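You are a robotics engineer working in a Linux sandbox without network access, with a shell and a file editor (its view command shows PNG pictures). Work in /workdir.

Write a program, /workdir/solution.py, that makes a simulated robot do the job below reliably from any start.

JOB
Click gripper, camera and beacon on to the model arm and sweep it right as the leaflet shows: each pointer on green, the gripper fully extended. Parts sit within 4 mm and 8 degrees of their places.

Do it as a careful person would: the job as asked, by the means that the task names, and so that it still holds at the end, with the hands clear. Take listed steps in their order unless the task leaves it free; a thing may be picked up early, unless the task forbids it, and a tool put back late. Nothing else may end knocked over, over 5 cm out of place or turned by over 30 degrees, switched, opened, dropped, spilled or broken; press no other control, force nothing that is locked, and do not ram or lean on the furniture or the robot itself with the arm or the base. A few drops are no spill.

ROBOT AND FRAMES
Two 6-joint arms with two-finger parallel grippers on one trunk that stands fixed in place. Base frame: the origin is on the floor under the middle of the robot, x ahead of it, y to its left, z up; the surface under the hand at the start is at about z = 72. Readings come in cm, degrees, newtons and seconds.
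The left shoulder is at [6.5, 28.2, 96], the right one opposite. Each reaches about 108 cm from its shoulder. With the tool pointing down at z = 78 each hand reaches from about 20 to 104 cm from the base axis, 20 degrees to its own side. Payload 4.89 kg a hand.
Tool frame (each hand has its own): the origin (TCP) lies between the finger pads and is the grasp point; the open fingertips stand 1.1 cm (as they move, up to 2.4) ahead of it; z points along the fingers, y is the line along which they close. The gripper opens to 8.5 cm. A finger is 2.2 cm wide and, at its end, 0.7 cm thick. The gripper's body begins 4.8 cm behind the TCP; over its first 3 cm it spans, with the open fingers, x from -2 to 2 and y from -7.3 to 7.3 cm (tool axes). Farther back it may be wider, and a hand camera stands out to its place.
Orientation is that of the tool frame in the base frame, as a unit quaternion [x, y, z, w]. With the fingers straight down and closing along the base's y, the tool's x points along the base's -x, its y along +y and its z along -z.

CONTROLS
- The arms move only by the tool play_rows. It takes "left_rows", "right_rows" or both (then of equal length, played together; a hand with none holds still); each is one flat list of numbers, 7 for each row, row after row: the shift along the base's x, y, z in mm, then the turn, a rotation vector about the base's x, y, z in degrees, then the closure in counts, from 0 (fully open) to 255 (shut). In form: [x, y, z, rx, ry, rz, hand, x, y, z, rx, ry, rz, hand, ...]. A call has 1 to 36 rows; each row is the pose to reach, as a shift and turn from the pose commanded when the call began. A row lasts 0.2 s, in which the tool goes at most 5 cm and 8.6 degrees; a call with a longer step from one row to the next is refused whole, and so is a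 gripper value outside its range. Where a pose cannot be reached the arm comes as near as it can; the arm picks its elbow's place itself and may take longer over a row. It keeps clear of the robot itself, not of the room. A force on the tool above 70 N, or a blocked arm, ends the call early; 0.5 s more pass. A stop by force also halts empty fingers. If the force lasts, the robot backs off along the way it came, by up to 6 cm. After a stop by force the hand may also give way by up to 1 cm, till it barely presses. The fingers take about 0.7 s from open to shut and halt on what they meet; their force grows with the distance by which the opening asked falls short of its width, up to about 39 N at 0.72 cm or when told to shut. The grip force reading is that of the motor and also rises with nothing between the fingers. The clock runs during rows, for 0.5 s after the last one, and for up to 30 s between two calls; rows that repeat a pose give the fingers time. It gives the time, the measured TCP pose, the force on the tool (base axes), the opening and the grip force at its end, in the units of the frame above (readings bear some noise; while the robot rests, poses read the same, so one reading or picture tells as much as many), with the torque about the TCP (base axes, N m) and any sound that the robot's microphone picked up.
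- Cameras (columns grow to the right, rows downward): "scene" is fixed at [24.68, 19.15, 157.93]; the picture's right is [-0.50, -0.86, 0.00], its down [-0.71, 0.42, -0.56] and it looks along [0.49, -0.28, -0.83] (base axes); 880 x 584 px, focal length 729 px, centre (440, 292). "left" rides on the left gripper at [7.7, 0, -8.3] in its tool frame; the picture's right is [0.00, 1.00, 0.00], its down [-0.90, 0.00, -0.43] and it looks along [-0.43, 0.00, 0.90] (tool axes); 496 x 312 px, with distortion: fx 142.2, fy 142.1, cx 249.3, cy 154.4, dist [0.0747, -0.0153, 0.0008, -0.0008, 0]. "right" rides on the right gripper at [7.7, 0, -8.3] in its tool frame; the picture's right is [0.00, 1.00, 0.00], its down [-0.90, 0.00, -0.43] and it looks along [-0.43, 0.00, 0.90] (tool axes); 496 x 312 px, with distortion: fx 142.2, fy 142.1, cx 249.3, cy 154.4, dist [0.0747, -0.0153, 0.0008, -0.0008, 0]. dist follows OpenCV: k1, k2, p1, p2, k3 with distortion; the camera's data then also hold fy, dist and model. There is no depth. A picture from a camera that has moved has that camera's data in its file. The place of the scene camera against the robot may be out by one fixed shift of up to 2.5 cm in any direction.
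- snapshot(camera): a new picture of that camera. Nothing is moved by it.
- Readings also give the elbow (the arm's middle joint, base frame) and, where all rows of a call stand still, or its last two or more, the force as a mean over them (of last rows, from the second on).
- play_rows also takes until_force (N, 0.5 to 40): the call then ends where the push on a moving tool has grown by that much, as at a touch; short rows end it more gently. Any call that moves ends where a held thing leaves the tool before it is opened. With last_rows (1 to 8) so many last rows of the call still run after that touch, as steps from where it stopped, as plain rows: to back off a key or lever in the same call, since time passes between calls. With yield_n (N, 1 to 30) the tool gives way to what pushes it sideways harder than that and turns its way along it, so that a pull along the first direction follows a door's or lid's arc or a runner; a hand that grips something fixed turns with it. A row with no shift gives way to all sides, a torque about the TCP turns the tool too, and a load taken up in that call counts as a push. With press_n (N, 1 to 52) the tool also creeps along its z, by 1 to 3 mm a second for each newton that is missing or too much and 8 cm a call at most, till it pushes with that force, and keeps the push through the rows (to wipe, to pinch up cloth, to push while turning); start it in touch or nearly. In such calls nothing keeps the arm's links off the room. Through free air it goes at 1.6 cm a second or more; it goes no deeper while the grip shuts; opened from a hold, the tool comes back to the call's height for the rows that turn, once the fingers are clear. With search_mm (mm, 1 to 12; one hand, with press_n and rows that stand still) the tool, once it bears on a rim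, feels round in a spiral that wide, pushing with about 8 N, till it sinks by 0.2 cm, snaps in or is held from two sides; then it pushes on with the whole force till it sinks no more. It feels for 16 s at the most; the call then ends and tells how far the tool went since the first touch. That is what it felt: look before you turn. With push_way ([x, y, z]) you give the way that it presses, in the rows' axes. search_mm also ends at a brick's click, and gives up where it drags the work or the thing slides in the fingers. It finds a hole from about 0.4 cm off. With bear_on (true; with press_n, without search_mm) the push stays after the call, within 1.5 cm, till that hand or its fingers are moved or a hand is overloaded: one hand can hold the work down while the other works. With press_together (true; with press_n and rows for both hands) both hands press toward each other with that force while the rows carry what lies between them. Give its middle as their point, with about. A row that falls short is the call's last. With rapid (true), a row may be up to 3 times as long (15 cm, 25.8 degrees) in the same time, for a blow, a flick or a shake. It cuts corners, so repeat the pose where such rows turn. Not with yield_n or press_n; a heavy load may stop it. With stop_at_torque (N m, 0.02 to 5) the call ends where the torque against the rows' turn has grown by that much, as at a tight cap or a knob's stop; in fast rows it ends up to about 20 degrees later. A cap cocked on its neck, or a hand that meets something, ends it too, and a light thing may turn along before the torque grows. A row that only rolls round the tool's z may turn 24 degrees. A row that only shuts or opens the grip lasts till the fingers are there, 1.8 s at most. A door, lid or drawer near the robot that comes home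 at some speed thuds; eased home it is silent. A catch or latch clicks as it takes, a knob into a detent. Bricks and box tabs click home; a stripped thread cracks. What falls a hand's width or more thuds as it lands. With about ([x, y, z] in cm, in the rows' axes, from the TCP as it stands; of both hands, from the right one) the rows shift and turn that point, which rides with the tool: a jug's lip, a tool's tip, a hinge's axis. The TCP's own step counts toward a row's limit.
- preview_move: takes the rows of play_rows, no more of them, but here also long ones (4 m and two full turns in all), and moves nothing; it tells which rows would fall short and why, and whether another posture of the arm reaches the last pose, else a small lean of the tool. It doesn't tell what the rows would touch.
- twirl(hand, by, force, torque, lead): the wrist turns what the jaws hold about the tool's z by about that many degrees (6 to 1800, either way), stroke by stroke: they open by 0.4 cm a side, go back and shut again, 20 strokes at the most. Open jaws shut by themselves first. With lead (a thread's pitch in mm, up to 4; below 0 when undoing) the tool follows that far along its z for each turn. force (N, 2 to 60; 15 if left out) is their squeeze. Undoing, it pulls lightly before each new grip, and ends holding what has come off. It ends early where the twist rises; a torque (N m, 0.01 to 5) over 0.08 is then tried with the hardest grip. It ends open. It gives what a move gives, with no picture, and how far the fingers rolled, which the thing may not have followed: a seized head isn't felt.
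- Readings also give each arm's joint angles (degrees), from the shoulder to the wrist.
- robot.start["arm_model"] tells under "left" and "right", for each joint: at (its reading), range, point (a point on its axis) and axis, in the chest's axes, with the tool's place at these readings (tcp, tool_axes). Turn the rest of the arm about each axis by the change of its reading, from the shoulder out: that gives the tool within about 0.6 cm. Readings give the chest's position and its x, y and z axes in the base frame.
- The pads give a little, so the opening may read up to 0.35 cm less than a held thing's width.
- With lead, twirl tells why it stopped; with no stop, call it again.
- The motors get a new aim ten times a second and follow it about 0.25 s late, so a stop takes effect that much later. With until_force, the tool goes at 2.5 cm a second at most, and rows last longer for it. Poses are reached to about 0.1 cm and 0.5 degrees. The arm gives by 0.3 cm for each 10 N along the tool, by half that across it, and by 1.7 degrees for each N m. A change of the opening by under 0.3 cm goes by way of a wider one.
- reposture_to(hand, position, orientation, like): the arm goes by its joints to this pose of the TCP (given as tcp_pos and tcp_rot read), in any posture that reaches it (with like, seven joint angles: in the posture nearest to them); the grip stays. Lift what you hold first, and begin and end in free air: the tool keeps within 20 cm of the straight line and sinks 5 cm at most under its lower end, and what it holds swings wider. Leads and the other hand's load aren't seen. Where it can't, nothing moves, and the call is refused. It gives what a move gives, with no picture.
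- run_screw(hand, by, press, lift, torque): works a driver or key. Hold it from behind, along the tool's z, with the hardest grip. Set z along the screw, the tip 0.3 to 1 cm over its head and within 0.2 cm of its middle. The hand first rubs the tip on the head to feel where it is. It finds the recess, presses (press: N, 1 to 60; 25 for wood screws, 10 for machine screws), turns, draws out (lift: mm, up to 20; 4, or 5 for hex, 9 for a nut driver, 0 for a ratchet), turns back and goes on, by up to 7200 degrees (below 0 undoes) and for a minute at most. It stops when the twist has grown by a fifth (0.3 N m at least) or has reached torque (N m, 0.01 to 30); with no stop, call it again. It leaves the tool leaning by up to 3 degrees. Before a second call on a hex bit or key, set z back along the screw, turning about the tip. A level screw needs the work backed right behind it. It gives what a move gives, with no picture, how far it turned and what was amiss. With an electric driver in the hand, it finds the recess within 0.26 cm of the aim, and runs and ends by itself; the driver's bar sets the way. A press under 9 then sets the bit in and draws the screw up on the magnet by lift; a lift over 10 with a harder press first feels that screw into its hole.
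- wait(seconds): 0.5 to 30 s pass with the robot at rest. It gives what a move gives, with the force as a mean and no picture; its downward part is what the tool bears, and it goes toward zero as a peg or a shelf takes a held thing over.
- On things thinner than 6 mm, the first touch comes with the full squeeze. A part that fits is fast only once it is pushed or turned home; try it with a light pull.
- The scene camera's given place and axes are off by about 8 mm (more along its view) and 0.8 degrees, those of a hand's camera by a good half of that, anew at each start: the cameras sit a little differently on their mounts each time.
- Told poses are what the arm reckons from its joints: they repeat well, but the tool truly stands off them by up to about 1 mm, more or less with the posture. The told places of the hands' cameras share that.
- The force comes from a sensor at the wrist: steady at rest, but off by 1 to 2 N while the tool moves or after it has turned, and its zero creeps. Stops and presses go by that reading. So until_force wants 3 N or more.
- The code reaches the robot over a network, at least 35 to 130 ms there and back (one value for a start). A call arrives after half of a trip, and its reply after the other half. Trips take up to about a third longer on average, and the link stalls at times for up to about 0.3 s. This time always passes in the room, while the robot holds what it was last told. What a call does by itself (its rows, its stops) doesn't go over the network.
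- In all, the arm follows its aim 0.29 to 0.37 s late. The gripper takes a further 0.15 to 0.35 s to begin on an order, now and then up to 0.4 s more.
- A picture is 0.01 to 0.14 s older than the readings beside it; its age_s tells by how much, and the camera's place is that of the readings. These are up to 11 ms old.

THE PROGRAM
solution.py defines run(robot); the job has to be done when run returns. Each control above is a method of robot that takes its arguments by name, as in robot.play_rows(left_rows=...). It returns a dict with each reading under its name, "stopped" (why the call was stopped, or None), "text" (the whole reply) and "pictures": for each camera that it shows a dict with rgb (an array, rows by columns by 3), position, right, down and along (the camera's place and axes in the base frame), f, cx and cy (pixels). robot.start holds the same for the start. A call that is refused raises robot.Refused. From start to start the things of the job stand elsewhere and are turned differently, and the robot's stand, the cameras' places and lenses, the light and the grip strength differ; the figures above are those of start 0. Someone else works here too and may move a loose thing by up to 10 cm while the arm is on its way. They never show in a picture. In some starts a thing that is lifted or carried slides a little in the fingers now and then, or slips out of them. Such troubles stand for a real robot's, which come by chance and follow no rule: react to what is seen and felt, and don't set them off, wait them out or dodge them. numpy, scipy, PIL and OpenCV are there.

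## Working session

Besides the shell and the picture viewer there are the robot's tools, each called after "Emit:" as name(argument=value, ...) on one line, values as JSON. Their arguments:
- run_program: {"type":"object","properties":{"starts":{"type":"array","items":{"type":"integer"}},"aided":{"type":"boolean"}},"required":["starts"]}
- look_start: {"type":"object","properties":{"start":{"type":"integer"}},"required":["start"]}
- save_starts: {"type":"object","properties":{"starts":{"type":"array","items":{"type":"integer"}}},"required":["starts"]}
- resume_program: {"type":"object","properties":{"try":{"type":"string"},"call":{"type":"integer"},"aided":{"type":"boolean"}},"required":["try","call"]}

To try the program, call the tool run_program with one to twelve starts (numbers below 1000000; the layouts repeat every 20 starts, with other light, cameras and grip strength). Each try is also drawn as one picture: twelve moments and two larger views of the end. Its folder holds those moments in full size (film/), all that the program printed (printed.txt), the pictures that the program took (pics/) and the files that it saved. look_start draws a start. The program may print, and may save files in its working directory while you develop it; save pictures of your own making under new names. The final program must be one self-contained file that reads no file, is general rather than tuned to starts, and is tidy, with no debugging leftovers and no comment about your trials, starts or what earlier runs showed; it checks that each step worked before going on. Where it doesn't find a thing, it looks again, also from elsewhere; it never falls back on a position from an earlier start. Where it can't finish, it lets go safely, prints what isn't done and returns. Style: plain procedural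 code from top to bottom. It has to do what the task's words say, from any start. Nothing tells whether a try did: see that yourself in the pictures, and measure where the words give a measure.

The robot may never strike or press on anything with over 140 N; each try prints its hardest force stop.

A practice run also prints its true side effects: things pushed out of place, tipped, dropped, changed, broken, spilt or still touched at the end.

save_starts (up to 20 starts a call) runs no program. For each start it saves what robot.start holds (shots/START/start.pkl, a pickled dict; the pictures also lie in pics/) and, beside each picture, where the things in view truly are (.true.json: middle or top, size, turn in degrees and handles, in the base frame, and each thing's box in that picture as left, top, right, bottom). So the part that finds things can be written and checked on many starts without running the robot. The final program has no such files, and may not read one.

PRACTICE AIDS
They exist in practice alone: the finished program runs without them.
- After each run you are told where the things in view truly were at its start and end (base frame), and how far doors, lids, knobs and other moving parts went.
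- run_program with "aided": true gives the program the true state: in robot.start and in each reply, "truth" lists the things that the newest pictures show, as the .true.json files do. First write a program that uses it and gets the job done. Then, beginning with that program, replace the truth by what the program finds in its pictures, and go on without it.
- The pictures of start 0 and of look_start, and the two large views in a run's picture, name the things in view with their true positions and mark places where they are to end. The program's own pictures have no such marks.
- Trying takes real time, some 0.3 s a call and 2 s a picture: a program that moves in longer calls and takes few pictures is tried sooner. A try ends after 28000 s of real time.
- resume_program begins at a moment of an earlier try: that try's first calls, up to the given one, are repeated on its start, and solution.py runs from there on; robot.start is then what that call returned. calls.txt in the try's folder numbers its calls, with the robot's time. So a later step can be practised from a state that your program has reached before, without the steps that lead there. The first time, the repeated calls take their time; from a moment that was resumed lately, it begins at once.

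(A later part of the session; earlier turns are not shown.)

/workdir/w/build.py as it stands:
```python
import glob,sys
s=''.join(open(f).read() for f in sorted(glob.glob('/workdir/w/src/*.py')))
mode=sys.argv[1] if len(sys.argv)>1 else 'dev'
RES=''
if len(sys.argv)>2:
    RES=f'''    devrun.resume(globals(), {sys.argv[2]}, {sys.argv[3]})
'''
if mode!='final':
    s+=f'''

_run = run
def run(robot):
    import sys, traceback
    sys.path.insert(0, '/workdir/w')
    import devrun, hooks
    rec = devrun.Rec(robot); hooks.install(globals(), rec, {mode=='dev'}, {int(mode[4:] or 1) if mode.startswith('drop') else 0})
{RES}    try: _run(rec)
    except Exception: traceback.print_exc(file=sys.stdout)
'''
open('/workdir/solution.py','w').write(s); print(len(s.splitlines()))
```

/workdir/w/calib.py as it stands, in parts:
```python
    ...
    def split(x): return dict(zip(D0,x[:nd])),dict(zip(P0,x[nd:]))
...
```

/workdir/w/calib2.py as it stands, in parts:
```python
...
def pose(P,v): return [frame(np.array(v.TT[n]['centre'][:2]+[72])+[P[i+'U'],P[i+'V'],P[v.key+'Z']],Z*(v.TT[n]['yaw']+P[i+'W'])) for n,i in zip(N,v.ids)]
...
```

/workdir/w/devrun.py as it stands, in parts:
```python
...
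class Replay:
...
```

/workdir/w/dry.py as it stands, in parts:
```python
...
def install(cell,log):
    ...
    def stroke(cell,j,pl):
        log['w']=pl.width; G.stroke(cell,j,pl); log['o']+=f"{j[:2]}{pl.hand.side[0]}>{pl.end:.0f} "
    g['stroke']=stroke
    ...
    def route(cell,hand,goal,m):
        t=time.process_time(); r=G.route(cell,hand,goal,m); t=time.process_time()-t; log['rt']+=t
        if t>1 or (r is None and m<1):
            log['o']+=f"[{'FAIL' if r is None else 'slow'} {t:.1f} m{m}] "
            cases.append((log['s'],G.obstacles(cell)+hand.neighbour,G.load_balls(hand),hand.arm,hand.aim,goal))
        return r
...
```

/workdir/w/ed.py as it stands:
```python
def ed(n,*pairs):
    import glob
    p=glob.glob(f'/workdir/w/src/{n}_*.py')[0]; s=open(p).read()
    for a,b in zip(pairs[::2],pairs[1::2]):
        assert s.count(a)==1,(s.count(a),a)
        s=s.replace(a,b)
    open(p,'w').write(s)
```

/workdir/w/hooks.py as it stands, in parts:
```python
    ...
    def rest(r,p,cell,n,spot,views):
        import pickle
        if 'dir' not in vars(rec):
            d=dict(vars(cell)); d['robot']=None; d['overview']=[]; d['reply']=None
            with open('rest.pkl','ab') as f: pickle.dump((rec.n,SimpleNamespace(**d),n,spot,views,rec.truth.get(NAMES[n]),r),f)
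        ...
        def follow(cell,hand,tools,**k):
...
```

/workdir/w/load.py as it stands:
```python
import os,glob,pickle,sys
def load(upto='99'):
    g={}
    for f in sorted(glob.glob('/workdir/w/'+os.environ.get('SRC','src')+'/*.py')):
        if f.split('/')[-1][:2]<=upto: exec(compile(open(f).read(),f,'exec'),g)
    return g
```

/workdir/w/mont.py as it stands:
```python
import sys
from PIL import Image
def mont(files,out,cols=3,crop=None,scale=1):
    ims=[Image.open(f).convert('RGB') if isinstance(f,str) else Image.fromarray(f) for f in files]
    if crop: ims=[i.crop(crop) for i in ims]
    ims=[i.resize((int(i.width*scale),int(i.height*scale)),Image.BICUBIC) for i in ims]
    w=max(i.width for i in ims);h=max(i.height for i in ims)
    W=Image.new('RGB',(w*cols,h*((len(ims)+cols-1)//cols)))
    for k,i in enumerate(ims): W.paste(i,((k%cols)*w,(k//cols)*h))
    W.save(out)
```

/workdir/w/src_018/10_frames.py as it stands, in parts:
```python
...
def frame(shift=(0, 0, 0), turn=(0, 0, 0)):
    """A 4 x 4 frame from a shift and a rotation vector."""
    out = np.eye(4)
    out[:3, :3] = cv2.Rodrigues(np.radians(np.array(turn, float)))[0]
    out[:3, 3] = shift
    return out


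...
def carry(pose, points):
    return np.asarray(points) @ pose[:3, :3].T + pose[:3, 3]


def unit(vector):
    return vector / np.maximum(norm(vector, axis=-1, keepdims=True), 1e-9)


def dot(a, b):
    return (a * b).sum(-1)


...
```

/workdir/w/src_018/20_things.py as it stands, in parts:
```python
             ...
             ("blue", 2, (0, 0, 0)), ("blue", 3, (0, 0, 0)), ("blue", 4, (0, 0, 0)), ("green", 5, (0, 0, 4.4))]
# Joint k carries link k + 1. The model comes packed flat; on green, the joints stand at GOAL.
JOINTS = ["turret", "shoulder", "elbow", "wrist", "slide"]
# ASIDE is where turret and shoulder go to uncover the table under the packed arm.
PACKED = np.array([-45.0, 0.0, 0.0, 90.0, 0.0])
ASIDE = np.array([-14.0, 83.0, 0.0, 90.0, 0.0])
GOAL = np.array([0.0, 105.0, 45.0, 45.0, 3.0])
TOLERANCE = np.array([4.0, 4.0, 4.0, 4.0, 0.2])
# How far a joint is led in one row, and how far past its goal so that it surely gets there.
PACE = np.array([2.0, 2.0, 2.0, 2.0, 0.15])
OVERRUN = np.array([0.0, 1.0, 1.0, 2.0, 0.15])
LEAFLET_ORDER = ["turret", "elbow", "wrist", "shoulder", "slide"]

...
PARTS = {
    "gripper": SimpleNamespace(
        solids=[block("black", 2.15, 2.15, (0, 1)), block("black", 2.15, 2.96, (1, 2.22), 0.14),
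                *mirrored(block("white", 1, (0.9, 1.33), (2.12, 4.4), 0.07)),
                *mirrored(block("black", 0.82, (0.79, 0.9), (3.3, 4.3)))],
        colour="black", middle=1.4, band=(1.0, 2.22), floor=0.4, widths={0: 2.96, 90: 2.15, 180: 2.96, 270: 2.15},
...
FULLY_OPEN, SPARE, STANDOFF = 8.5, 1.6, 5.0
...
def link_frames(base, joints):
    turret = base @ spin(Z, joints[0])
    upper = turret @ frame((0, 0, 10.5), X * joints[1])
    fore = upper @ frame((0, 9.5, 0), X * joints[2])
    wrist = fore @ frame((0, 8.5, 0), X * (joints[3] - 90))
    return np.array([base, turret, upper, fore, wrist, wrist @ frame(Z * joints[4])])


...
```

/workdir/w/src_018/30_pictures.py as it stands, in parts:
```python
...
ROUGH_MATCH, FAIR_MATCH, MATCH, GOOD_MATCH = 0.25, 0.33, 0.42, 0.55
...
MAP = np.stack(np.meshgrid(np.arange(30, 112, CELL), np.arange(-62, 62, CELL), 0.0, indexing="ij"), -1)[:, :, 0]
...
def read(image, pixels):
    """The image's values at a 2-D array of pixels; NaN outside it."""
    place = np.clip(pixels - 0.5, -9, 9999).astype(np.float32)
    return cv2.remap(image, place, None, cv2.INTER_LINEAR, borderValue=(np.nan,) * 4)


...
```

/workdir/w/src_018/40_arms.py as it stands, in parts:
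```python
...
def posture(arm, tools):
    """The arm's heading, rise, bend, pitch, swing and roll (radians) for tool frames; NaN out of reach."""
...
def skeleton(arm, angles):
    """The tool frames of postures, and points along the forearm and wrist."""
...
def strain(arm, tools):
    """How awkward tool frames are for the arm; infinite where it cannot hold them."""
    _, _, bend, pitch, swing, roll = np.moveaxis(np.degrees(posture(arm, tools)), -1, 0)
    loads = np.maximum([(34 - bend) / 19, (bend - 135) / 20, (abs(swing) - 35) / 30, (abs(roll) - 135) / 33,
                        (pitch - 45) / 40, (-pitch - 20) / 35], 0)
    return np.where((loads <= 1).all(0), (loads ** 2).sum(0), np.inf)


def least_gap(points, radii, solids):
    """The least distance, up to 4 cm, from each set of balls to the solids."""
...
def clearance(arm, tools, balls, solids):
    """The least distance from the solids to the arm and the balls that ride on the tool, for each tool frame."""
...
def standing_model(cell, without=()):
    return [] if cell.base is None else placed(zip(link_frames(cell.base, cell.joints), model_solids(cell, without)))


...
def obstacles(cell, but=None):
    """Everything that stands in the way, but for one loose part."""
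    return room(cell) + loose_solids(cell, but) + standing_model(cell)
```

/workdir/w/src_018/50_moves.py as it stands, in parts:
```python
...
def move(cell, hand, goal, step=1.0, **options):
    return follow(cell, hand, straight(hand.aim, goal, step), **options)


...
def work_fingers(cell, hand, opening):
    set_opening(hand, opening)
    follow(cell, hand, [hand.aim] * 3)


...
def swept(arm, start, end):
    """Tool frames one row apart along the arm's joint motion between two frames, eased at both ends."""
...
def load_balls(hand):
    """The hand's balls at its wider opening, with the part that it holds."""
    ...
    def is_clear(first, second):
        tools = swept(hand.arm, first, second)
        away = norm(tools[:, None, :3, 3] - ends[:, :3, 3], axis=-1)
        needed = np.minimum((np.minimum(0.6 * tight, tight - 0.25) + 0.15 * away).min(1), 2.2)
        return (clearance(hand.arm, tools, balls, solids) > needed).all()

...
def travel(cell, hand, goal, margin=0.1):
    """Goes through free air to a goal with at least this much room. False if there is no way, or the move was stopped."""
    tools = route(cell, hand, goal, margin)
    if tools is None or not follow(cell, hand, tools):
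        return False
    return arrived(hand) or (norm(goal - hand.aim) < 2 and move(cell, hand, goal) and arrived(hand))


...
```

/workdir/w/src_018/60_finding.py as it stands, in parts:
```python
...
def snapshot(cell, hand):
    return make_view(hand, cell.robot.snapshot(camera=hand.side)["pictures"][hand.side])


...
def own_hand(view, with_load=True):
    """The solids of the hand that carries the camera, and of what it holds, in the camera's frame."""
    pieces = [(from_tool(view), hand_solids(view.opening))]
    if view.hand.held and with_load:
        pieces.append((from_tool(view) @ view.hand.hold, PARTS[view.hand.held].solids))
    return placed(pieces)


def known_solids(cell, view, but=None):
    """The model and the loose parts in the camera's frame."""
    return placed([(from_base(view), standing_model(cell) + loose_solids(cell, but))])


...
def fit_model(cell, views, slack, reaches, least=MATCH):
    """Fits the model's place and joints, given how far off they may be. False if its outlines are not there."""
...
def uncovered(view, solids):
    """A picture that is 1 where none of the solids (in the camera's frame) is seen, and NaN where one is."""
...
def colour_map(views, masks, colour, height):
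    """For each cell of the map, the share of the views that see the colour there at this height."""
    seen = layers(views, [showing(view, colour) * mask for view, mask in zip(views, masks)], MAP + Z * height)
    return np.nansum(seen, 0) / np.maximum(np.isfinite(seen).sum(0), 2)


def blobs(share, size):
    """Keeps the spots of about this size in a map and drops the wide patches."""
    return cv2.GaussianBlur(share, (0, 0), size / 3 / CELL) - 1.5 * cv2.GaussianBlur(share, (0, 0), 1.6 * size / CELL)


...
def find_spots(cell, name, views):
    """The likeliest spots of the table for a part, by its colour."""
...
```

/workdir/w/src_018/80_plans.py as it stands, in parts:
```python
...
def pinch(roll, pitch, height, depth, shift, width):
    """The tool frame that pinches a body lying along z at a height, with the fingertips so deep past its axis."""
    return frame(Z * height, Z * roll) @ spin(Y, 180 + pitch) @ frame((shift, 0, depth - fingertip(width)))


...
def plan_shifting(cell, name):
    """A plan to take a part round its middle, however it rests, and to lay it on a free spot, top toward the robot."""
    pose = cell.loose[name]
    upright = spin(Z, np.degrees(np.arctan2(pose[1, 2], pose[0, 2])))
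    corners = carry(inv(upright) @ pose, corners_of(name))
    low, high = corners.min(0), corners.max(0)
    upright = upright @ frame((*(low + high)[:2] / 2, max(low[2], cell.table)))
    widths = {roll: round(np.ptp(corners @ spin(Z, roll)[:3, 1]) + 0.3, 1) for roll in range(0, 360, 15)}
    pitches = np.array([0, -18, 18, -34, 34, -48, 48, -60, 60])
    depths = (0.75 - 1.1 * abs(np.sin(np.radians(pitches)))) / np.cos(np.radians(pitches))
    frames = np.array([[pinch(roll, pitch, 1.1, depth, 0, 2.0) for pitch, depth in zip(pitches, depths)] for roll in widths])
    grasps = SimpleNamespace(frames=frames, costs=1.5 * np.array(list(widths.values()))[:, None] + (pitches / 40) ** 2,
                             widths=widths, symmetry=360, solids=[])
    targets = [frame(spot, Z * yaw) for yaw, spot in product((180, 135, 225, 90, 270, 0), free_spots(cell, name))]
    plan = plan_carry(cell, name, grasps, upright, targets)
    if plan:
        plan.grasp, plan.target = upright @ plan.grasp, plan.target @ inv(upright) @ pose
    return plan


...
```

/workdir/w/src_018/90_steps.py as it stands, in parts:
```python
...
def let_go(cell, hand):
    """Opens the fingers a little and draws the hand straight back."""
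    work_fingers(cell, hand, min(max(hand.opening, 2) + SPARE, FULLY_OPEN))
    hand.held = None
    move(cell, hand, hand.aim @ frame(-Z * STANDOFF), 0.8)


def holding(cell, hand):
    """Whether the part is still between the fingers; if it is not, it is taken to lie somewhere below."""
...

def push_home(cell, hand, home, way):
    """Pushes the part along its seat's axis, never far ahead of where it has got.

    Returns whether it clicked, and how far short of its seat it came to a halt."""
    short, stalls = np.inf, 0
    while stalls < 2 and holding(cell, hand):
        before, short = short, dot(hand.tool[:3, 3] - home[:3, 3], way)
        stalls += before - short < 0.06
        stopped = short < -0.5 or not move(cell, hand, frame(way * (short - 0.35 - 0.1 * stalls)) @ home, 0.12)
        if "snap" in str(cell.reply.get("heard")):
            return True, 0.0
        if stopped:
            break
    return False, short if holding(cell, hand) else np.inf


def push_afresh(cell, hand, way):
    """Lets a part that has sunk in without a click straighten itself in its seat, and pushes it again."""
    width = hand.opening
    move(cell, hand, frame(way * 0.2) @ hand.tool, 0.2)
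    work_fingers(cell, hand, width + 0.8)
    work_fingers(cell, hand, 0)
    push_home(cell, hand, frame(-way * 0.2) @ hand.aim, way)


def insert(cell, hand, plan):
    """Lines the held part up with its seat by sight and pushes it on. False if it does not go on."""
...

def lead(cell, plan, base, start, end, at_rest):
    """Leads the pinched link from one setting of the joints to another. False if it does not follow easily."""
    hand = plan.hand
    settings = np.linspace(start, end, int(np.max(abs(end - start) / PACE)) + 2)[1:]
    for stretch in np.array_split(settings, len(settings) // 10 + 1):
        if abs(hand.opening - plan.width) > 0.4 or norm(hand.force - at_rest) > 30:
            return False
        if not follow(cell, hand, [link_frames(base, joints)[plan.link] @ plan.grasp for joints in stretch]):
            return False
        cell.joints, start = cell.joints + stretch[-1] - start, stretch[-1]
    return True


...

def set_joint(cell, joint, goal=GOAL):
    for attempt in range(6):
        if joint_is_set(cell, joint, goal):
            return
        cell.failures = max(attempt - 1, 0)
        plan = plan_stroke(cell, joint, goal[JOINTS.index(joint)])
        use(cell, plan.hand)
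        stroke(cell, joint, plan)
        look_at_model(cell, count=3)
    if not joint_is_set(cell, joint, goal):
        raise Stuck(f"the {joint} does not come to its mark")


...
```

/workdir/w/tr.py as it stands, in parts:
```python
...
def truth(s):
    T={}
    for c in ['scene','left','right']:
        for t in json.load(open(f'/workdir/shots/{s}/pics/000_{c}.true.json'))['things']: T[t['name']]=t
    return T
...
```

```bash
cd /workdir/w; export OMP_NUM_THREADS=1 OPENBLAS_NUM_THREADS=1; python - <<'E'
from ed import ed
ed('20','''# Joint k carries link k + 1. The model comes packed flat; on green, the joints stand at GOAL.
JOINTS = ["turret", "shoulder", "elbow", "wrist", "slide"]
# ASIDE is where turret and shoulder go to uncover the table under the packed arm.
PACKED = np.array([-45.0, 0.0, 0.0, 90.0, 0.0])
ASIDE = np.array([-14.0, 83.0, 0.0, 90.0, 0.0])
GOAL = np.array([0.0, 105.0, 45.0, 45.0, 3.0])
TOLERANCE = np.array([4.0, 4.0, 4.0, 4.0, 0.2])
# How far a joint is led in one row, and how far past its goal so that it surely gets there.
PACE = np.array([2.0, 2.0, 2.0, 2.0, 0.15])
OVERRUN = np.array([0.0, 1.0, 1.0, 2.0, 0.15])
''','''# Joint k carries link k + 1.
JOINTS = ["turret", "shoulder", "elbow", "wrist", "slide"]
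# The joints as the model comes packed, where they uncover the table under its arm, and with the pointers on green.
PACKED = np.array([-45.0, 0.0, 0.0, 90.0, 0.0])
ASIDE = np.array([-14.0, 83.0, 0.0, 90.0, 0.0])
GOAL = np.array([0.0, 105.0, 45.0, 45.0, 3.0])
TOLERANCE = np.array([3.2, 3.2, 3.2, 3.2, 0.2])
# How far a joint is led in one row, and how far past its goal, since hand and arm give a little.
PACE = np.array([2.0, 2.0, 2.0, 2.0, 0.15])
OVERRUN = np.array([0.3, 0.7, 2.5, 4.5, 0.35])
''')
s=open('src/90_steps.py').read()
a=s.index('def lead(cell'); b=s.index('def set_joint(')
s=s[:a]+'''def lead(cell, plan, end):
    """Pinches the link and leads it to a setting of the joints, as long as it follows easily."""
    hand, at_rest = plan.hand, plan.hand.force
    work_fingers(cell, hand, 0)
    settings = np.linspace(cell.joints, end, int(np.max(abs(end - cell.joints) / PACE)) + 2)[1:]
    for stretch in np.array_split(settings, len(settings) // 10 + 1):
        if abs(hand.opening - plan.width) > 0.4 or norm(hand.force - at_rest) > 30:
            return
        if not follow(cell, hand, [link_frames(cell.base, joints)[plan.link] @ plan.grasp for joints in stretch]):
            return
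        cell.joints = stretch[-1]


def stroke(cell, joint, plan):
    """Takes a link along its joint's path; a turret that has strayed from its mark is drawn back on the way."""
    hand, index = plan.hand, JOINTS.index(joint)

    def grasp():
        return link_frames(cell.base, cell.joints)[plan.link] @ plan.grasp

    work_fingers(cell, hand, plan.width + SPARE)
    if not (travel(cell, hand, grasp() @ frame(-Z * STANDOFF))
            and fit_model(cell, [snapshot(cell, hand)], 0.08, (3, 2, 1.5), ROUGH_MATCH)):
        return
    standoff, end = hand.aim, cell.joints.copy()
    if abs(end[0] - GOAL[0]) < 10:
        end[0] = GOAL[0]
    end[index] = plan.end + OVERRUN[index] * (1 + 0.2 * cell.failures) * np.sign(plan.end - cell.joints[index])
    if move(cell, hand, grasp(), 0.5, until_force=6):
        lead(cell, plan, end)
        let_go(cell, hand)
    else:
        move(cell, hand, standoff, 0.8)


'''+s[b:]
a=s.index('def push_home('); b=s.index('def push_afresh(')
s=s[:a]+'''def push_home(cell, hand, home, way):
    """Pushes the part along its seat's axis, never far ahead of where it has got, and gives way to the seat's rim.

    Returns whether it clicked, and how far short of its seat it came to a halt."""
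    at_rest, stalls, free = hand.force, 0, True
    short = dot(hand.tool[:3, 3] - home[:3, 3], way)
    while free and stalls < 4 and short > -0.5 and holding(cell, hand):
        free = move(cell, hand, frame(way * (short - 0.35 - 0.07 * stalls)) @ home, 0.12)
        if "snap" in str(cell.reply.get("heard")):
            return True, 0.0
        before, short = short, dot(hand.tool[:3, 3] - home[:3, 3], way)
        stalls = stalls + 1 if before - short < 0.06 else 0
        aside = np.cross(way, np.cross(hand.force - at_rest, way))
        home = frame(unit(aside) * np.clip(0.04 * (norm(aside) - 1.2), 0, 0.1)) @ home
    return False, short if holding(cell, hand) else np.inf


'''+s[b:]
open('src/90_steps.py','w').write(s)
ed('80','''    depths = (0.75 - 1.1 * abs(np.sin(np.radians(pitches)))) / np.cos(np.radians(pitches))
    frames = np.array([[pinch(roll, pitch, 1.1, depth, 0, 2.0) for pitch, depth in zip(pitches, depths)] for roll in widths])
''','''    heights = 0.35 + 0.55 * np.cos(np.radians(pitches)) + 1.1 * abs(np.sin(np.radians(pitches)))
    frames = np.array([[pinch(roll, pitch, height, 0.55, 0, 2.0) for pitch, height in zip(pitches, heights)] for roll in widths])
''')
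E
cat > r2.py <<'E'
from rp import *
import glob,pickle,time,sys
g=load('99'); G=SimpleNamespace(**g)
def cases():
    for f in sorted(glob.glob('/workdir/runs/*/rest.pkl')):
        h=open(f,'rb')
        while True:
            try: yield (f.split('/')[-2],*pickle.load(h))
            except EOFError: break
def err(name,pose,t):
    h={'gripper':2.2,'camera':1.9,'beacon':1.9}[name]
    return f"d{G.carry(pose,G.Z*h)-t['centre']} dyaw{(np.degrees(np.arctan2(pose[1,0],pose[0,0]))-t['yaw']+90)%180-90:.0f} tilt{np.degrees(np.arccos(min(1,pose[2,2]))):.0f}/{t['tilt']} axis{np.degrees(np.arctan2(pose[1,2],pose[0,2])):.0f} xz{pose[2,0]:.2f}"
if __name__=='__main__':
  for k,(run,n,cell,name,spot,views,t,r) in enumerate(cases()):
    if t and (t['tilt']>5 or r[1]<.55): print(k,run,n,name,len(views),round(r[1],2),err(name,r[0],t),t['centre'],t['yaw'])
E
python r2.py
```

```text
3 018_start12 53 gripper 3 0.2 d[ 49.63 -66.66  -0.74] dyaw-80 tilt88/0 axis19 xz0.99 [56.5, 19.2, 74.2] -156.0
7 018_start15 51 gripper 3 0.26 d[ 53.13 -46.61  -1.46] dyaw51 tilt167/0 axis-77 xz-0.06 [47.9, -16.1, 74.2] 157.0
8 018_start15 76 gripper 3 0.21 d[ 53.12 -46.48  -0.62] dyaw-48 tilt84/0 axis19 xz-0.13 [47.9, -16.1, 74.2] 157.0
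14 018_start17 82 camera 3 0.68 d[ 0.01 -0.06  0.08] dyaw-0 tilt89/90 axis101 xz0.03 [73.6, 3.6, 73.0] -169.0
15 018_start17 115 camera 3 0.77 d[-0.11 -0.09  0.02] dyaw1 tilt90/90 axis8 xz-0.00 [84.8, -2.1, 73.0] -83.0
16 018_start17 150 camera 3 0.65 d[-0.02  0.02 -0.02] dyaw40 tilt92/90 axis-26 xz1.00 [86.0, -3.4, 73.0] -116.0
18 018_start19 85 camera 3 0.37 d[5.95 3.84 0.07] dyaw1 tilt1/0 axis31 xz0.01 [71.9, -8.7, 73.9] 166.0
23 018_start2 93 camera 3 0.73 d[-0.01  0.02  0.11] dyaw-0 tilt90/90 axis-164 xz-0.02 [80.3, 10.3, 73.0] 106.0
26 018_start3 52 gripper 3 0.27 d[ 42.61 -62.88  -0.9 ] dyaw22 tilt106/0 axis-63 xz-0.01 [62.9, -0.3, 74.2] 5.0
29 018_start3 139 beacon 3 0.55 d[ 0.   -0.    0.14] dyaw-47 tilt2/0 axis-164 xz0.03 [77.3, 15.2, 73.9] -132.0
```

```bash
cd /workdir/w; export OMP_NUM_THREADS=1 OPENBLAS_NUM_THREADS=1; cat > s1.py <<'E'
from rp import *
import sys,os,pickle,inspect
for a in sys.argv[1:]:
    run=tuple(map(int,a.split(',')))
    g=load('99'); G=SimpleNamespace(**g); rp=Replay(run[:2],run[2] if len(run)>2 else 20)
    def fs(cell,name,views):
        part=G.PARTS[name]
        masks = [G.uncovered(view, G.own_hand(view) + [s for s in G.known_solids(cell, view, name) if s.colour not in ("grey", "white")]) for view in views]
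        on_table = cv2.GaussianBlur(G.colour_map(views, masks, "pale", cell.table), (0, 0), 3.5 / G.CELL)
        score = G.blobs(G.colour_map(views, masks, part.colour, cell.table + part.middle), 2.2) * (2 * on_table - 0.5).clip(0, 1)
        score[G.least_gap(G.MAP[:, :, None] + G.Z * (cell.table + part.middle), 0, cell.leaflet) < -1] = 0
        o=[]; t=rp.truth[{'beacon':'beacon'}.get(name,'model '+name)]['centre']
        while score.max()>.08 and len(o)<4:
            p=G.MAP[np.unravel_index(score.argmax(), score.shape)]
            o.append(f"{'*' if np.linalg.norm(p[:2]-t[:2])<2 else ''}{score.max():.2f}@({p[0]:.0f},{p[1]:.0f})d{np.linalg.norm(p[:2]-cell.base[:2,3]):.0f}"); score[np.linalg.norm((G.MAP-p)[...,:2],axis=-1)<5]=0
        print(run,name,*o)
        return G.find_spots(cell,name,views)
    g['find_spots']=fs
    try: g['run'](rp)
    except End as e: pass
E
SRC=src_018 python s1.py 18,3 18,12 18,15 18,7 18,2 18,11 18,19 18,17 17,0 17,4
```

```text
(18, 3) beacon *0.57@(77,16)d29 0.21@(70,43)d56 0.10@(51,43)d60 0.09@(71,52)d65
(18, 3) camera *0.38@(74,11)d24
(18, 3) gripper 0.57@(106,-62)d59 *0.31@(62,1)d17 0.18@(73,-28)d15 0.10@(80,44)d57
(18, 12) beacon *0.58@(60,30)d32 0.32@(70,56)d55
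(18, 12) camera *0.35@(61,23)d25
(18, 12) gripper 0.58@(105,-48)d58 *0.33@(57,18)d23 0.29@(108,-52)d63 0.24@(112,-56)d69
(18, 15) beacon *0.58@(72,14)d28 0.16@(68,43)d56
(18, 15) camera *0.28@(58,3)d18
(18, 15) gripper 0.71@(100,-62)d59 0.27@(67,-30)d16 0.10@(79,43)d58
(18, 7) beacon *0.57@(78,12)d33 0.11@(71,37)d56 0.09@(53,38)d59
(18, 7) camera *0.26@(67,9)d27
(18, 7) gripper *0.35@(71,-8)d11 0.18@(66,36)d55 0.18@(70,-34)d16 0.12@(74,36)d55
(18, 2) beacon *0.60@(76,18)d22 0.34@(72,52)d56 0.19@(53,-28)d34 0.18@(52,-17)d28
(18, 2) camera *0.28@(64,11)d19
(18, 2) gripper 0.55@(112,-53)d61 *0.44@(82,10)d15 0.11@(78,52)d56 0.11@(52,-14)d27
(18, 11) beacon *0.60@(76,20)d39 0.21@(71,37)d56 0.11@(72,50)d69 0.11@(55,38)d60
(18, 11) camera *0.30@(68,-1)d18
(18, 11) gripper *0.37@(57,-16)d16 0.15@(77,36)d55 0.09@(71,36)d55
(18, 19) beacon *0.59@(81,15)d38 0.21@(53,-35)d27 0.17@(60,34)d61 0.12@(72,33)d57
(18, 19) camera *0.48@(77,-4)d19
(18, 19) gripper *0.68@(60,-16)d19 0.14@(78,33)d57 0.10@(53,-33)d26
(18, 17) beacon *0.45@(71,16)d30 0.26@(71,42)d56 0.10@(71,52)d66
(18, 17) camera *0.39@(74,4)d18
(18, 17) gripper 0.69@(104,-62)d58 *0.50@(74,-2)d12 0.18@(72,-30)d16 0.09@(80,42)d56
(17, 0) beacon *0.49@(61,15)d30 0.26@(71,42)d56 0.13@(51,43)d60 0.10@(71,52)d66
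(17, 0) camera *0.44@(77,6)d20
(17, 0) gripper 0.71@(105,-62)d59 *0.50@(62,3)d20 0.19@(72,-30)d16 0.13@(80,44)d58
(17, 4) beacon *0.62@(70,19)d33 0.23@(71,41)d55 0.14@(51,42)d60 0.12@(71,51)d65
(17, 4) camera *0.47@(74,7)d21
(17, 4) gripper 0.69@(104,-62)d58 *0.52@(68,-1)d13 0.24@(73,-30)d16 0.11@(80,41)d55
```

```bash
cd /workdir/w; export OMP_NUM_THREADS=1 OPENBLAS_NUM_THREADS=1; cat > s2.py <<'E'
from rp import *
import sys,os,pickle,inspect
run=tuple(map(int,sys.argv[1].split(',')))
g=load('99'); G=SimpleNamespace(**g); rp=Replay(run[:2],run[2] if len(run)>2 else 20)
def fs(cell,name,views):
    if name=='gripper':
        part=G.PARTS[name]
        masks = [G.uncovered(view, G.own_hand(view) + [s for s in G.known_solids(cell, view, name) if s.colour not in ("grey", "white")]) for view in views]
        pale=G.colour_map(views, masks, "pale", cell.table); on_table = cv2.GaussianBlur(pale, (0, 0), 3.5 / G.CELL)
        cm=G.colour_map(views, masks, part.colour, cell.table + part.middle)
        score = G.blobs(cm, 2.2) * (2 * on_table - 0.5).clip(0, 1)
        top=np.hstack([np.dstack([m[::-1,::-1].clip(0,1)*255]*3) for m in (pale,cm,score*2)]).astype(np.uint8)
        top=cv2.resize(top,(496*3,int(top.shape[0]*496*3/top.shape[1])))
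        ims=[(np.clip(v.image*200,0,255)*np.nan_to_num(m,nan=.6)[...,None]).astype(np.uint8) for v,m in zip(views,masks)]
        while len(ims)<6: ims.append(ims[0]*0)
        cv2.imwrite('o.png',np.vstack([top,np.hstack(ims[:3]),np.hstack(ims[3:6])])[...,::-1])
    return G.find_spots(cell,name,views)
g['find_spots']=fs
try: g['run'](rp)
except End as e: pass
E
SRC=src_018 python s2.py 18,15; head -12 ../runs/018_start15/printed.txt
```

```text
[13] survey [94.55 15.21 85.68]
[27] mount left True 0.8 [-0.14  0.06  0.85] db[-0.01  0.05 -0.1 ] yaw0.0 j[-45.   0.  -0.  90.  -0.] dj[ 0.02 -0.06  0.13 -0.18 -0.02]
[44] mount right True 0.75 [ 0.06  0.47 -0.59] db[ 0.01 -0.08  0.02] yaw-0.1 j[-45.   0.  -0.  90.  -0.] dj[0.17 0.18 0.09 0.05 0.02]
[51]   not at [ 99.6  -62.    72.03]
[58]   on seat? gripper False 0.11
[70] survey [95.55 14.58 85.71]
[89]   not at [ 99.6  -62.    72.06]
[97] locate gripper 0.75 d[ 0.03 -0.05  0.08] dyaw1 tilt1/0
[105] pick gripper True right w 2.15 2.2 tilt0
   [114] None snap
[114] push (True, 0.0) right [0.01 0.01 0.02] Fz [-0.3, -0.4, 3.7] F [-0.6  0.   3.7]
[129] locate camera 0.7 d[-0.   -0.05  0.08] dyaw-0 tilt0/0
```

View /workdir/w/o.png

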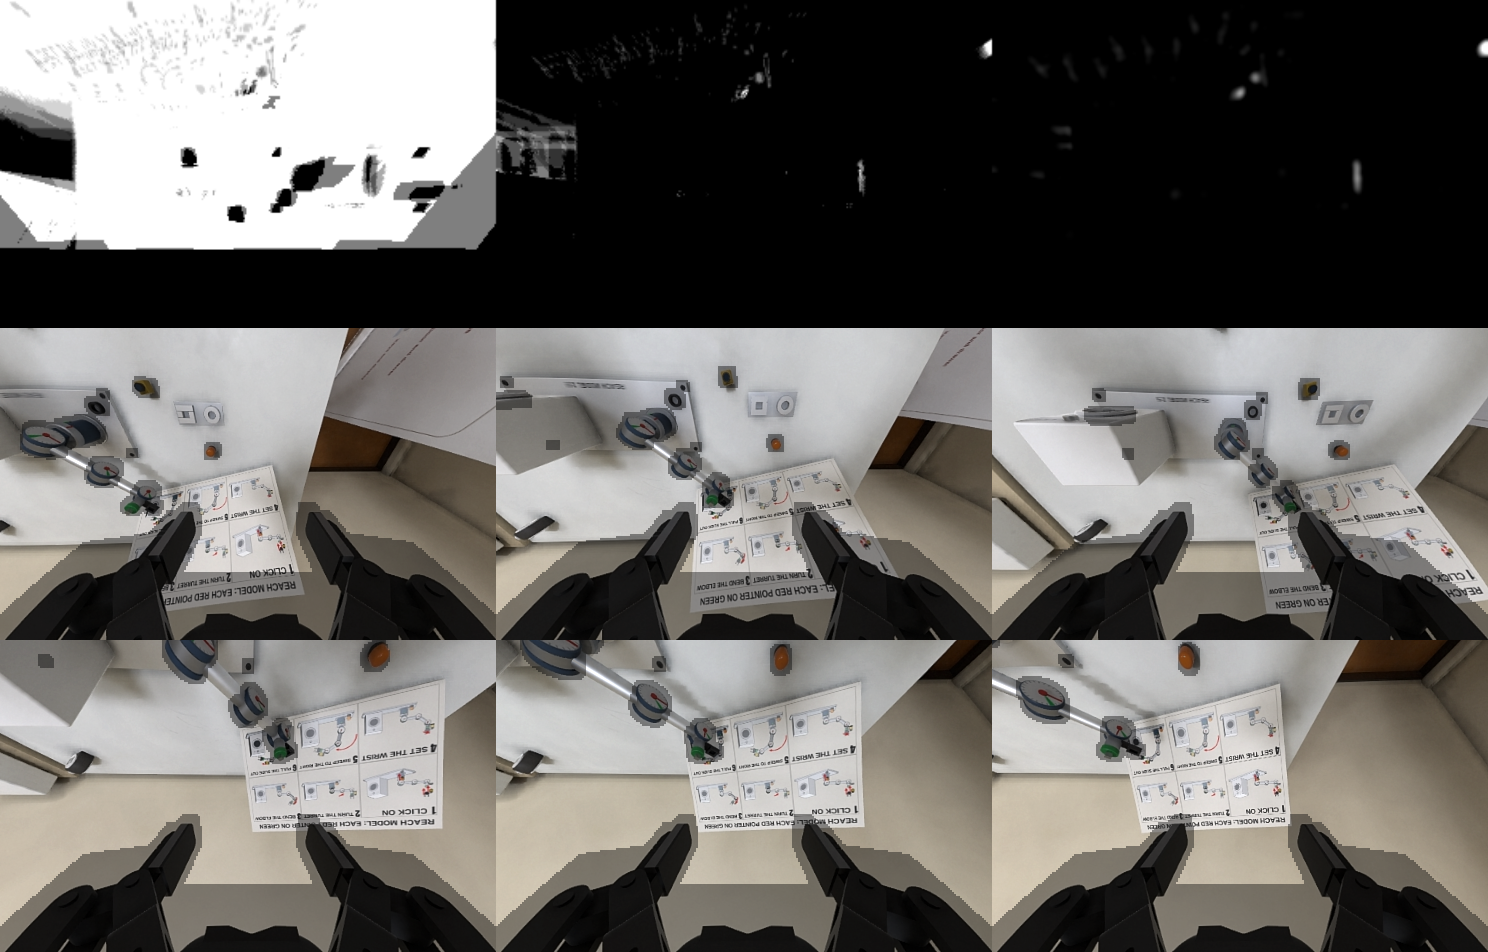

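```bash
cd /workdir/w; export OMP_NUM_THREADS=1 OPENBLAS_NUM_THREADS=1; python - <<'E'
from ed import ed
ed('60','''    score *= np.exp(-(norm((MAP - cell.base[:3, 3])[..., :2], axis=-1) / 70) ** 4)
    score[least_gap(MAP[:, :, None] + Z * (cell.table + part.middle), 0, cell.leaflet) < -1] = 0
    spots = []
    while len(spots) < 3 and score.max() > 0.1:''','''    score /= 1 + (norm((MAP - cell.base[:3, 3])[..., :2], axis=-1) / 42) ** 4
    score[least_gap(MAP[:, :, None] + Z * (cell.table + 2), 0, cell.leaflet) < -1] = 0
    score[least_gap(MAP[:, :, None] + Z * (cell.table + 4), 0, standing_model(cell)) < 0.5] = 0
    spots = []
    while len(spots) < 3 and score.max() > 0.07:''')
ed('70','''        stations = [(66, 25, 104, 8), (68, 7, 104, 8), (66, -11, 104, 8), (68, -6, 104, 42), (68, 9, 104, 42), (68, 24, 104, 42)]
        views = [snapshot(cell, hand) for x, y, z, lean in stations
                 if travel(cell, hand, frame(shift + (x, y * side, z), Y * (180 - lean)), 2.5)]
''','''        views = [snapshot(cell, hand) for x, y, lean in STATIONS
                 if travel(cell, hand, frame(shift + (x, y * side, 104), Y * (180 - lean)), 2.5)]
''','''# ---------------------------------------------------------------- looking about

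''','''# ---------------------------------------------------------------- looking about

# From where the left hand looks over the table: x, y and how far it leans forward. The right hand mirrors them.
STATIONS = [(66, 25, 8), (56, 15, -5), (68, 7, 8), (56, -3, -5), (66, -11, 8), (68, -6, 42), (68, 9, 42), (68, 24, 42)]


''','''    """Measures a loose part at a guessed frame, or near it. False if it is not there."""
    for _ in range(3):
''','''    """Measures a loose part at a guessed frame, or near it. False if it is not there."""
    for attempt in range(4):
''','''        if match > FAIR_MATCH:
            cell.loose[name], cell.matches[name] = pose, match
            return True
        cell.matches.pop(name, None)
        guess = next((frame(spot) for away, spot in spots.items() if 3 <= away < 25), None)
''','''        if match > (FAIR_MATCH if attempt else MATCH):
            cell.loose[name], cell.matches[name] = pose, match
            return True
        cell.matches.pop(name, None)
        guess = pose if match > FAIR_MATCH else next((frame(spot) for away, spot in spots.items() if 3 <= away < 25), None)
''')
ed('50','''def route(cell, hand, goal, margin):
    """A way to the goal that keeps clear of everything, or None.

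    From both ends detours grow by steps back along the fingers, upward and aside, until two of them can be joined."""
    solids, balls = obstacles(cell) + hand.neighbour, load_balls(hand)
    ends = np.array([hand.aim, goal])
    if clearance(hand.arm, goal, balls, solids) < margin:
        return None
    tight = clearance(hand.arm, ends, balls, solids)
''','''def detour(cell, arm, ends, is_clear):
    """Stops on a clear way between two tool frames, or None.

    From both ends ways grow by steps back along the fingers, upward and aside, until two of them can be joined."""
    ways = [[[end]] for end in ends]
    for turn in range(500):
        own, others = ways[turn % 2], ways[1 - turn % 2]
        stem = max((own[k] for k in cell.random.integers(len(own), size=2)), key=lambda stops: norm(stops[-1] - stops[0]))
        back, up, ahead, aside = cell.random.normal(0, cell.random.uniform(1, min(4 + turn / 5, 10)), 4)
        step = np.array([ahead, aside, 0]) * min(turn / 30, 1) + Z * abs(up)
        tip = frame(step) @ stem[-1] @ frame(-Z * max(back, 0), cell.random.normal(0, turn / 50, 3))
        if np.isfinite(strain(arm, tip)) and is_clear(stem[-1], tip):
            own.append(stem + [tip])
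            for other in sorted(others, key=lambda stops: norm(stops[-1] - tip) - stops[-1][2, 3])[:2]:
                if is_clear(tip, other[-1]):
                    return (stem + [tip] + other[::-1])[::1 - 2 * (turn % 2)]
    return None


def tightened(arm, stops, is_clear):
    """The stops of a way, each left out or drawn toward the line between its neighbours where that keeps it clear."""
    for share in (1, 0.5, 0.5, 0.25, 1):
        for k in range(len(stops) - 2, 0, -1):
            before, here, after = posture(arm, np.array(stops[k - 1:k + 2]))
            legs = [stops[k - 1], stops[k + 1]]
            if share < 1:
                part = norm(here - before) / (norm(here - before) + norm(after - here))
                legs.insert(1, skeleton(arm, here + share * (before + part * (after - before) - here))[0])
            if all(is_clear(*leg) for leg in zip(legs, legs[1:])):
                stops = stops[:k - 1] + legs + stops[k + 2:]
    return stops


def route(cell, hand, goal, margin):
    """The rows of a way to the goal that keeps clear of everything, or None."""
    solids, balls = obstacles(cell) + hand.neighbour, load_balls(hand)
    ends = np.array([hand.aim, goal])
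    if clearance(hand.arm, goal, balls, solids) < margin:
        return None
    tight = clearance(hand.arm, ends, balls, solids)
''','''    if is_clear(*ends):
        return list(swept(hand.arm, *ends))
    detours = [[[end]] for end in ends]
    for turn in range(500):
        own, others = detours[turn % 2], detours[1 - turn % 2]
        stem = max((own[k] for k in cell.random.integers(len(own), size=2)), key=lambda stops: norm(stops[-1] - stops[0]))
        back, up, ahead, aside = cell.random.normal(0, cell.random.uniform(1, 10), 4)
        step = np.array([ahead, aside, 0]) * min(turn / 30, 1) + Z * abs(up)
        tip = frame(step) @ stem[-1] @ frame(-Z * max(back, 0), cell.random.normal(0, turn / 50, 3))
        if np.isfinite(strain(hand.arm, tip)) and is_clear(stem[-1], tip):
            own.append(stem + [tip])
            for other in sorted(others, key=lambda stops: norm(stops[-1] - tip) - stops[-1][2, 3])[:2]:
                if is_clear(tip, other[-1]):
                    stops = (stem + [tip] + other[::-1])[::1 - 2 * (turn % 2)]
                    return [tool for leg in zip(stops, stops[1:]) for tool in swept(hand.arm, *leg)]
    return None
''','''    stops = list(ends) if is_clear(*ends) else detour(cell, hand.arm, ends, is_clear)
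    if stops is None:
        return None
    stops = tightened(hand.arm, stops, is_clear)
    return [tool for leg in zip(stops, stops[1:]) for tool in swept(hand.arm, *leg)]
''')
E
sed -i "s|r=G.route(cell,hand,goal,m); t=time.process_time()-t; log\['rt'\]+=t|r=G.route(cell,hand,goal,m); t=time.process_time()-t; log['rt']+=t\n        if r and hand.held: log['o']+='(z%.0f/%d) '%(max(x[2,3] for x in r),len(r))|" dry.py
(SRC=src_018 python dry.py plain 0 2 7 12 17 > o1.txt & python dry.py plain 0 2 7 12 17 > o2.txt; wait); cat o1.txt o2.txt
```

```text
0 gl8 (z102/28) cl12 (z100/26) bl4 (z81/14) tul>0 ell>45 wrl>45 shr>105 slr>3  0 rows 2205 calls 248 cpu 16 route 5
2 gl25 (z102/22) cl12 (z118/55) bl4 (z81/9) tul>0 ell>45 wrl>45 shr>105 slr>3  0 rows 2356 calls 253 cpu 16 route 6
7 gl25 (z109/53) cl4 (z94/27) bl4 (z94/27) tul>0 ell>45 wrl>45 shr>105 slr>3  0 rows 2479 calls 259 cpu 16 route 8
12 gl0 (z103/64) cl4 (z94/28) bl4 (z81/21) tul>0 ell>45 wrl>45 shl>58 shl>105 slr>3  0 rows 2612 calls 270 cpu 14 route 7
17 gl25 (z117/46) cl12 (z107/44) bl60 (z102/89) tul>0 ell>45 wrl>45 shr>105 slr>3  0 rows 2251 calls 252 cpu 15 route 6
0 gl8 (z98/21) cl12 (z96/19) bl4 (z81/14) tul>0 ell>45 wrl>45 wrl>45 wrl>45 wrl>45 wrl>45 wrl>45 STUCK the wrist does not come to its mark 3 rows 1886 calls 232 cpu 25 route 9
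2 gl25 (z95/17) cl12 (z94/26) bl4 (z81/9) tul>0 ell>45 wrl>45 wrl>45 wrl>45 wrl>45 wrl>45 wrr>45 STUCK the wrist does not come to its mark 3 rows 2128 calls 251 cpu 24 route 11
7 gl25 (z102/36) cl4 (z93/24) bl4 (z101/30) tul>0 ell>45 wrl>45 wrl>45 wrl>45 wrr>45 wrr>45 wrl>45 STUCK the wrist does not come to its mark 3 rows 2208 calls 256 cpu 25 route 13
12 gl0 (z98/58) cl4 (z95/24) bl4 (z81/21) tul>0 [slow 1.3 m0.1] ell>45 wrl>45 wrl>45 wrl>45 wrr>45 wrr>45 wrl>45 STUCK the wrist does not come to its mark 3 rows 2129 calls 250 cpu 22 route 11
17 gl25 (z99/27) cl12 (z99/22) bl60 (z87/61) [slow 1.0 m0.1] tul>0 ell>45 wrl>45 wrl>45 wrl>45 wrl>45 wrl>45 wrr>45 STUCK the wrist does not come to its mark 3 rows 2085 calls 250 cpu 23 route 10
```

```bash
cd /workdir/w; export OMP_NUM_THREADS=1 OPENBLAS_NUM_THREADS=1; sed -i "s|log\['w'\]=pl.width; G.stroke(cell,j,pl); log|log['w']=pl.width; j0=cell.joints; G.stroke(cell,j,pl); cell.joints=cell.joints if cell.joints is j0 else np.where(np.arange(5)==G.JOINTS.index(j),pl.end,cell.joints); log|" dry.py; (python dry.py plain 5 8 9 10 > o1.txt & python dry.py plain 13 14 16 18 > o2.txt; wait); cat o1.txt o2.txt; rm -rf src_019; cp -r src src_019; python build.py quiet
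```

```text
5 gl8 (z100/30) cl12 (z97/25) bl4 (z81/20) tul>0 ell>45 wrl>45 shr>105 slr>3  0 rows 1986 calls 233 cpu 18 route 8
8 gl4 (z94/29) cl4 (z92/27) bl4 (z81/16) tul>0 ell>45 wrl>45 shr>105 slr>3  0 rows 1968 calls 232 cpu 15 route 8
9 gl8 (z101/22) cl12 (z92/46) bl4 (z90/23) tul>0 ell>45 wrl>45 shr>105 slr>3  0 rows 1949 calls 230 cpu 20 route 10
10 gl8 (z95/24) cl12 (z97/20) bl4 (z81/30) tul>0 ell>45 wrl>45 shr>105 slr>3  0 rows 2032 calls 233 cpu 15 route 7
13 gl4 (z94/21) cl8 (z92/39) bl4 (z81/21) tul>0 [slow 1.2 m0.1] ell>45 wrl>45 shl>58 [slow 1.2 m0.1] shl>105 [slow 1.4 m0.1] slr>3  0 rows 2262 calls 253 cpu 25 route 15
14 gl0 (z96/28) cl0 (z97/44) bl4 (z81/12) tul>0 ell>45 wrl>45 shr>105 [slow 1.1 m2.5] slr>3  0 rows 2122 calls 239 cpu 17 route 11
16 gl8 (z96/28) cl12 (z92/49) bl4 (z81/22) tul>0 ell>45 wrl>45 shr>105 slr>3  0 rows 2084 calls 237 cpu 16 route 8
18 gl0 (z94/23) cl12 (z98/40) bl4 (z81/13) tul>0 ell>45 wrl>45 shr>105 slr>3  0 rows 1995 calls 232 cpu 15 route 9
1558
```

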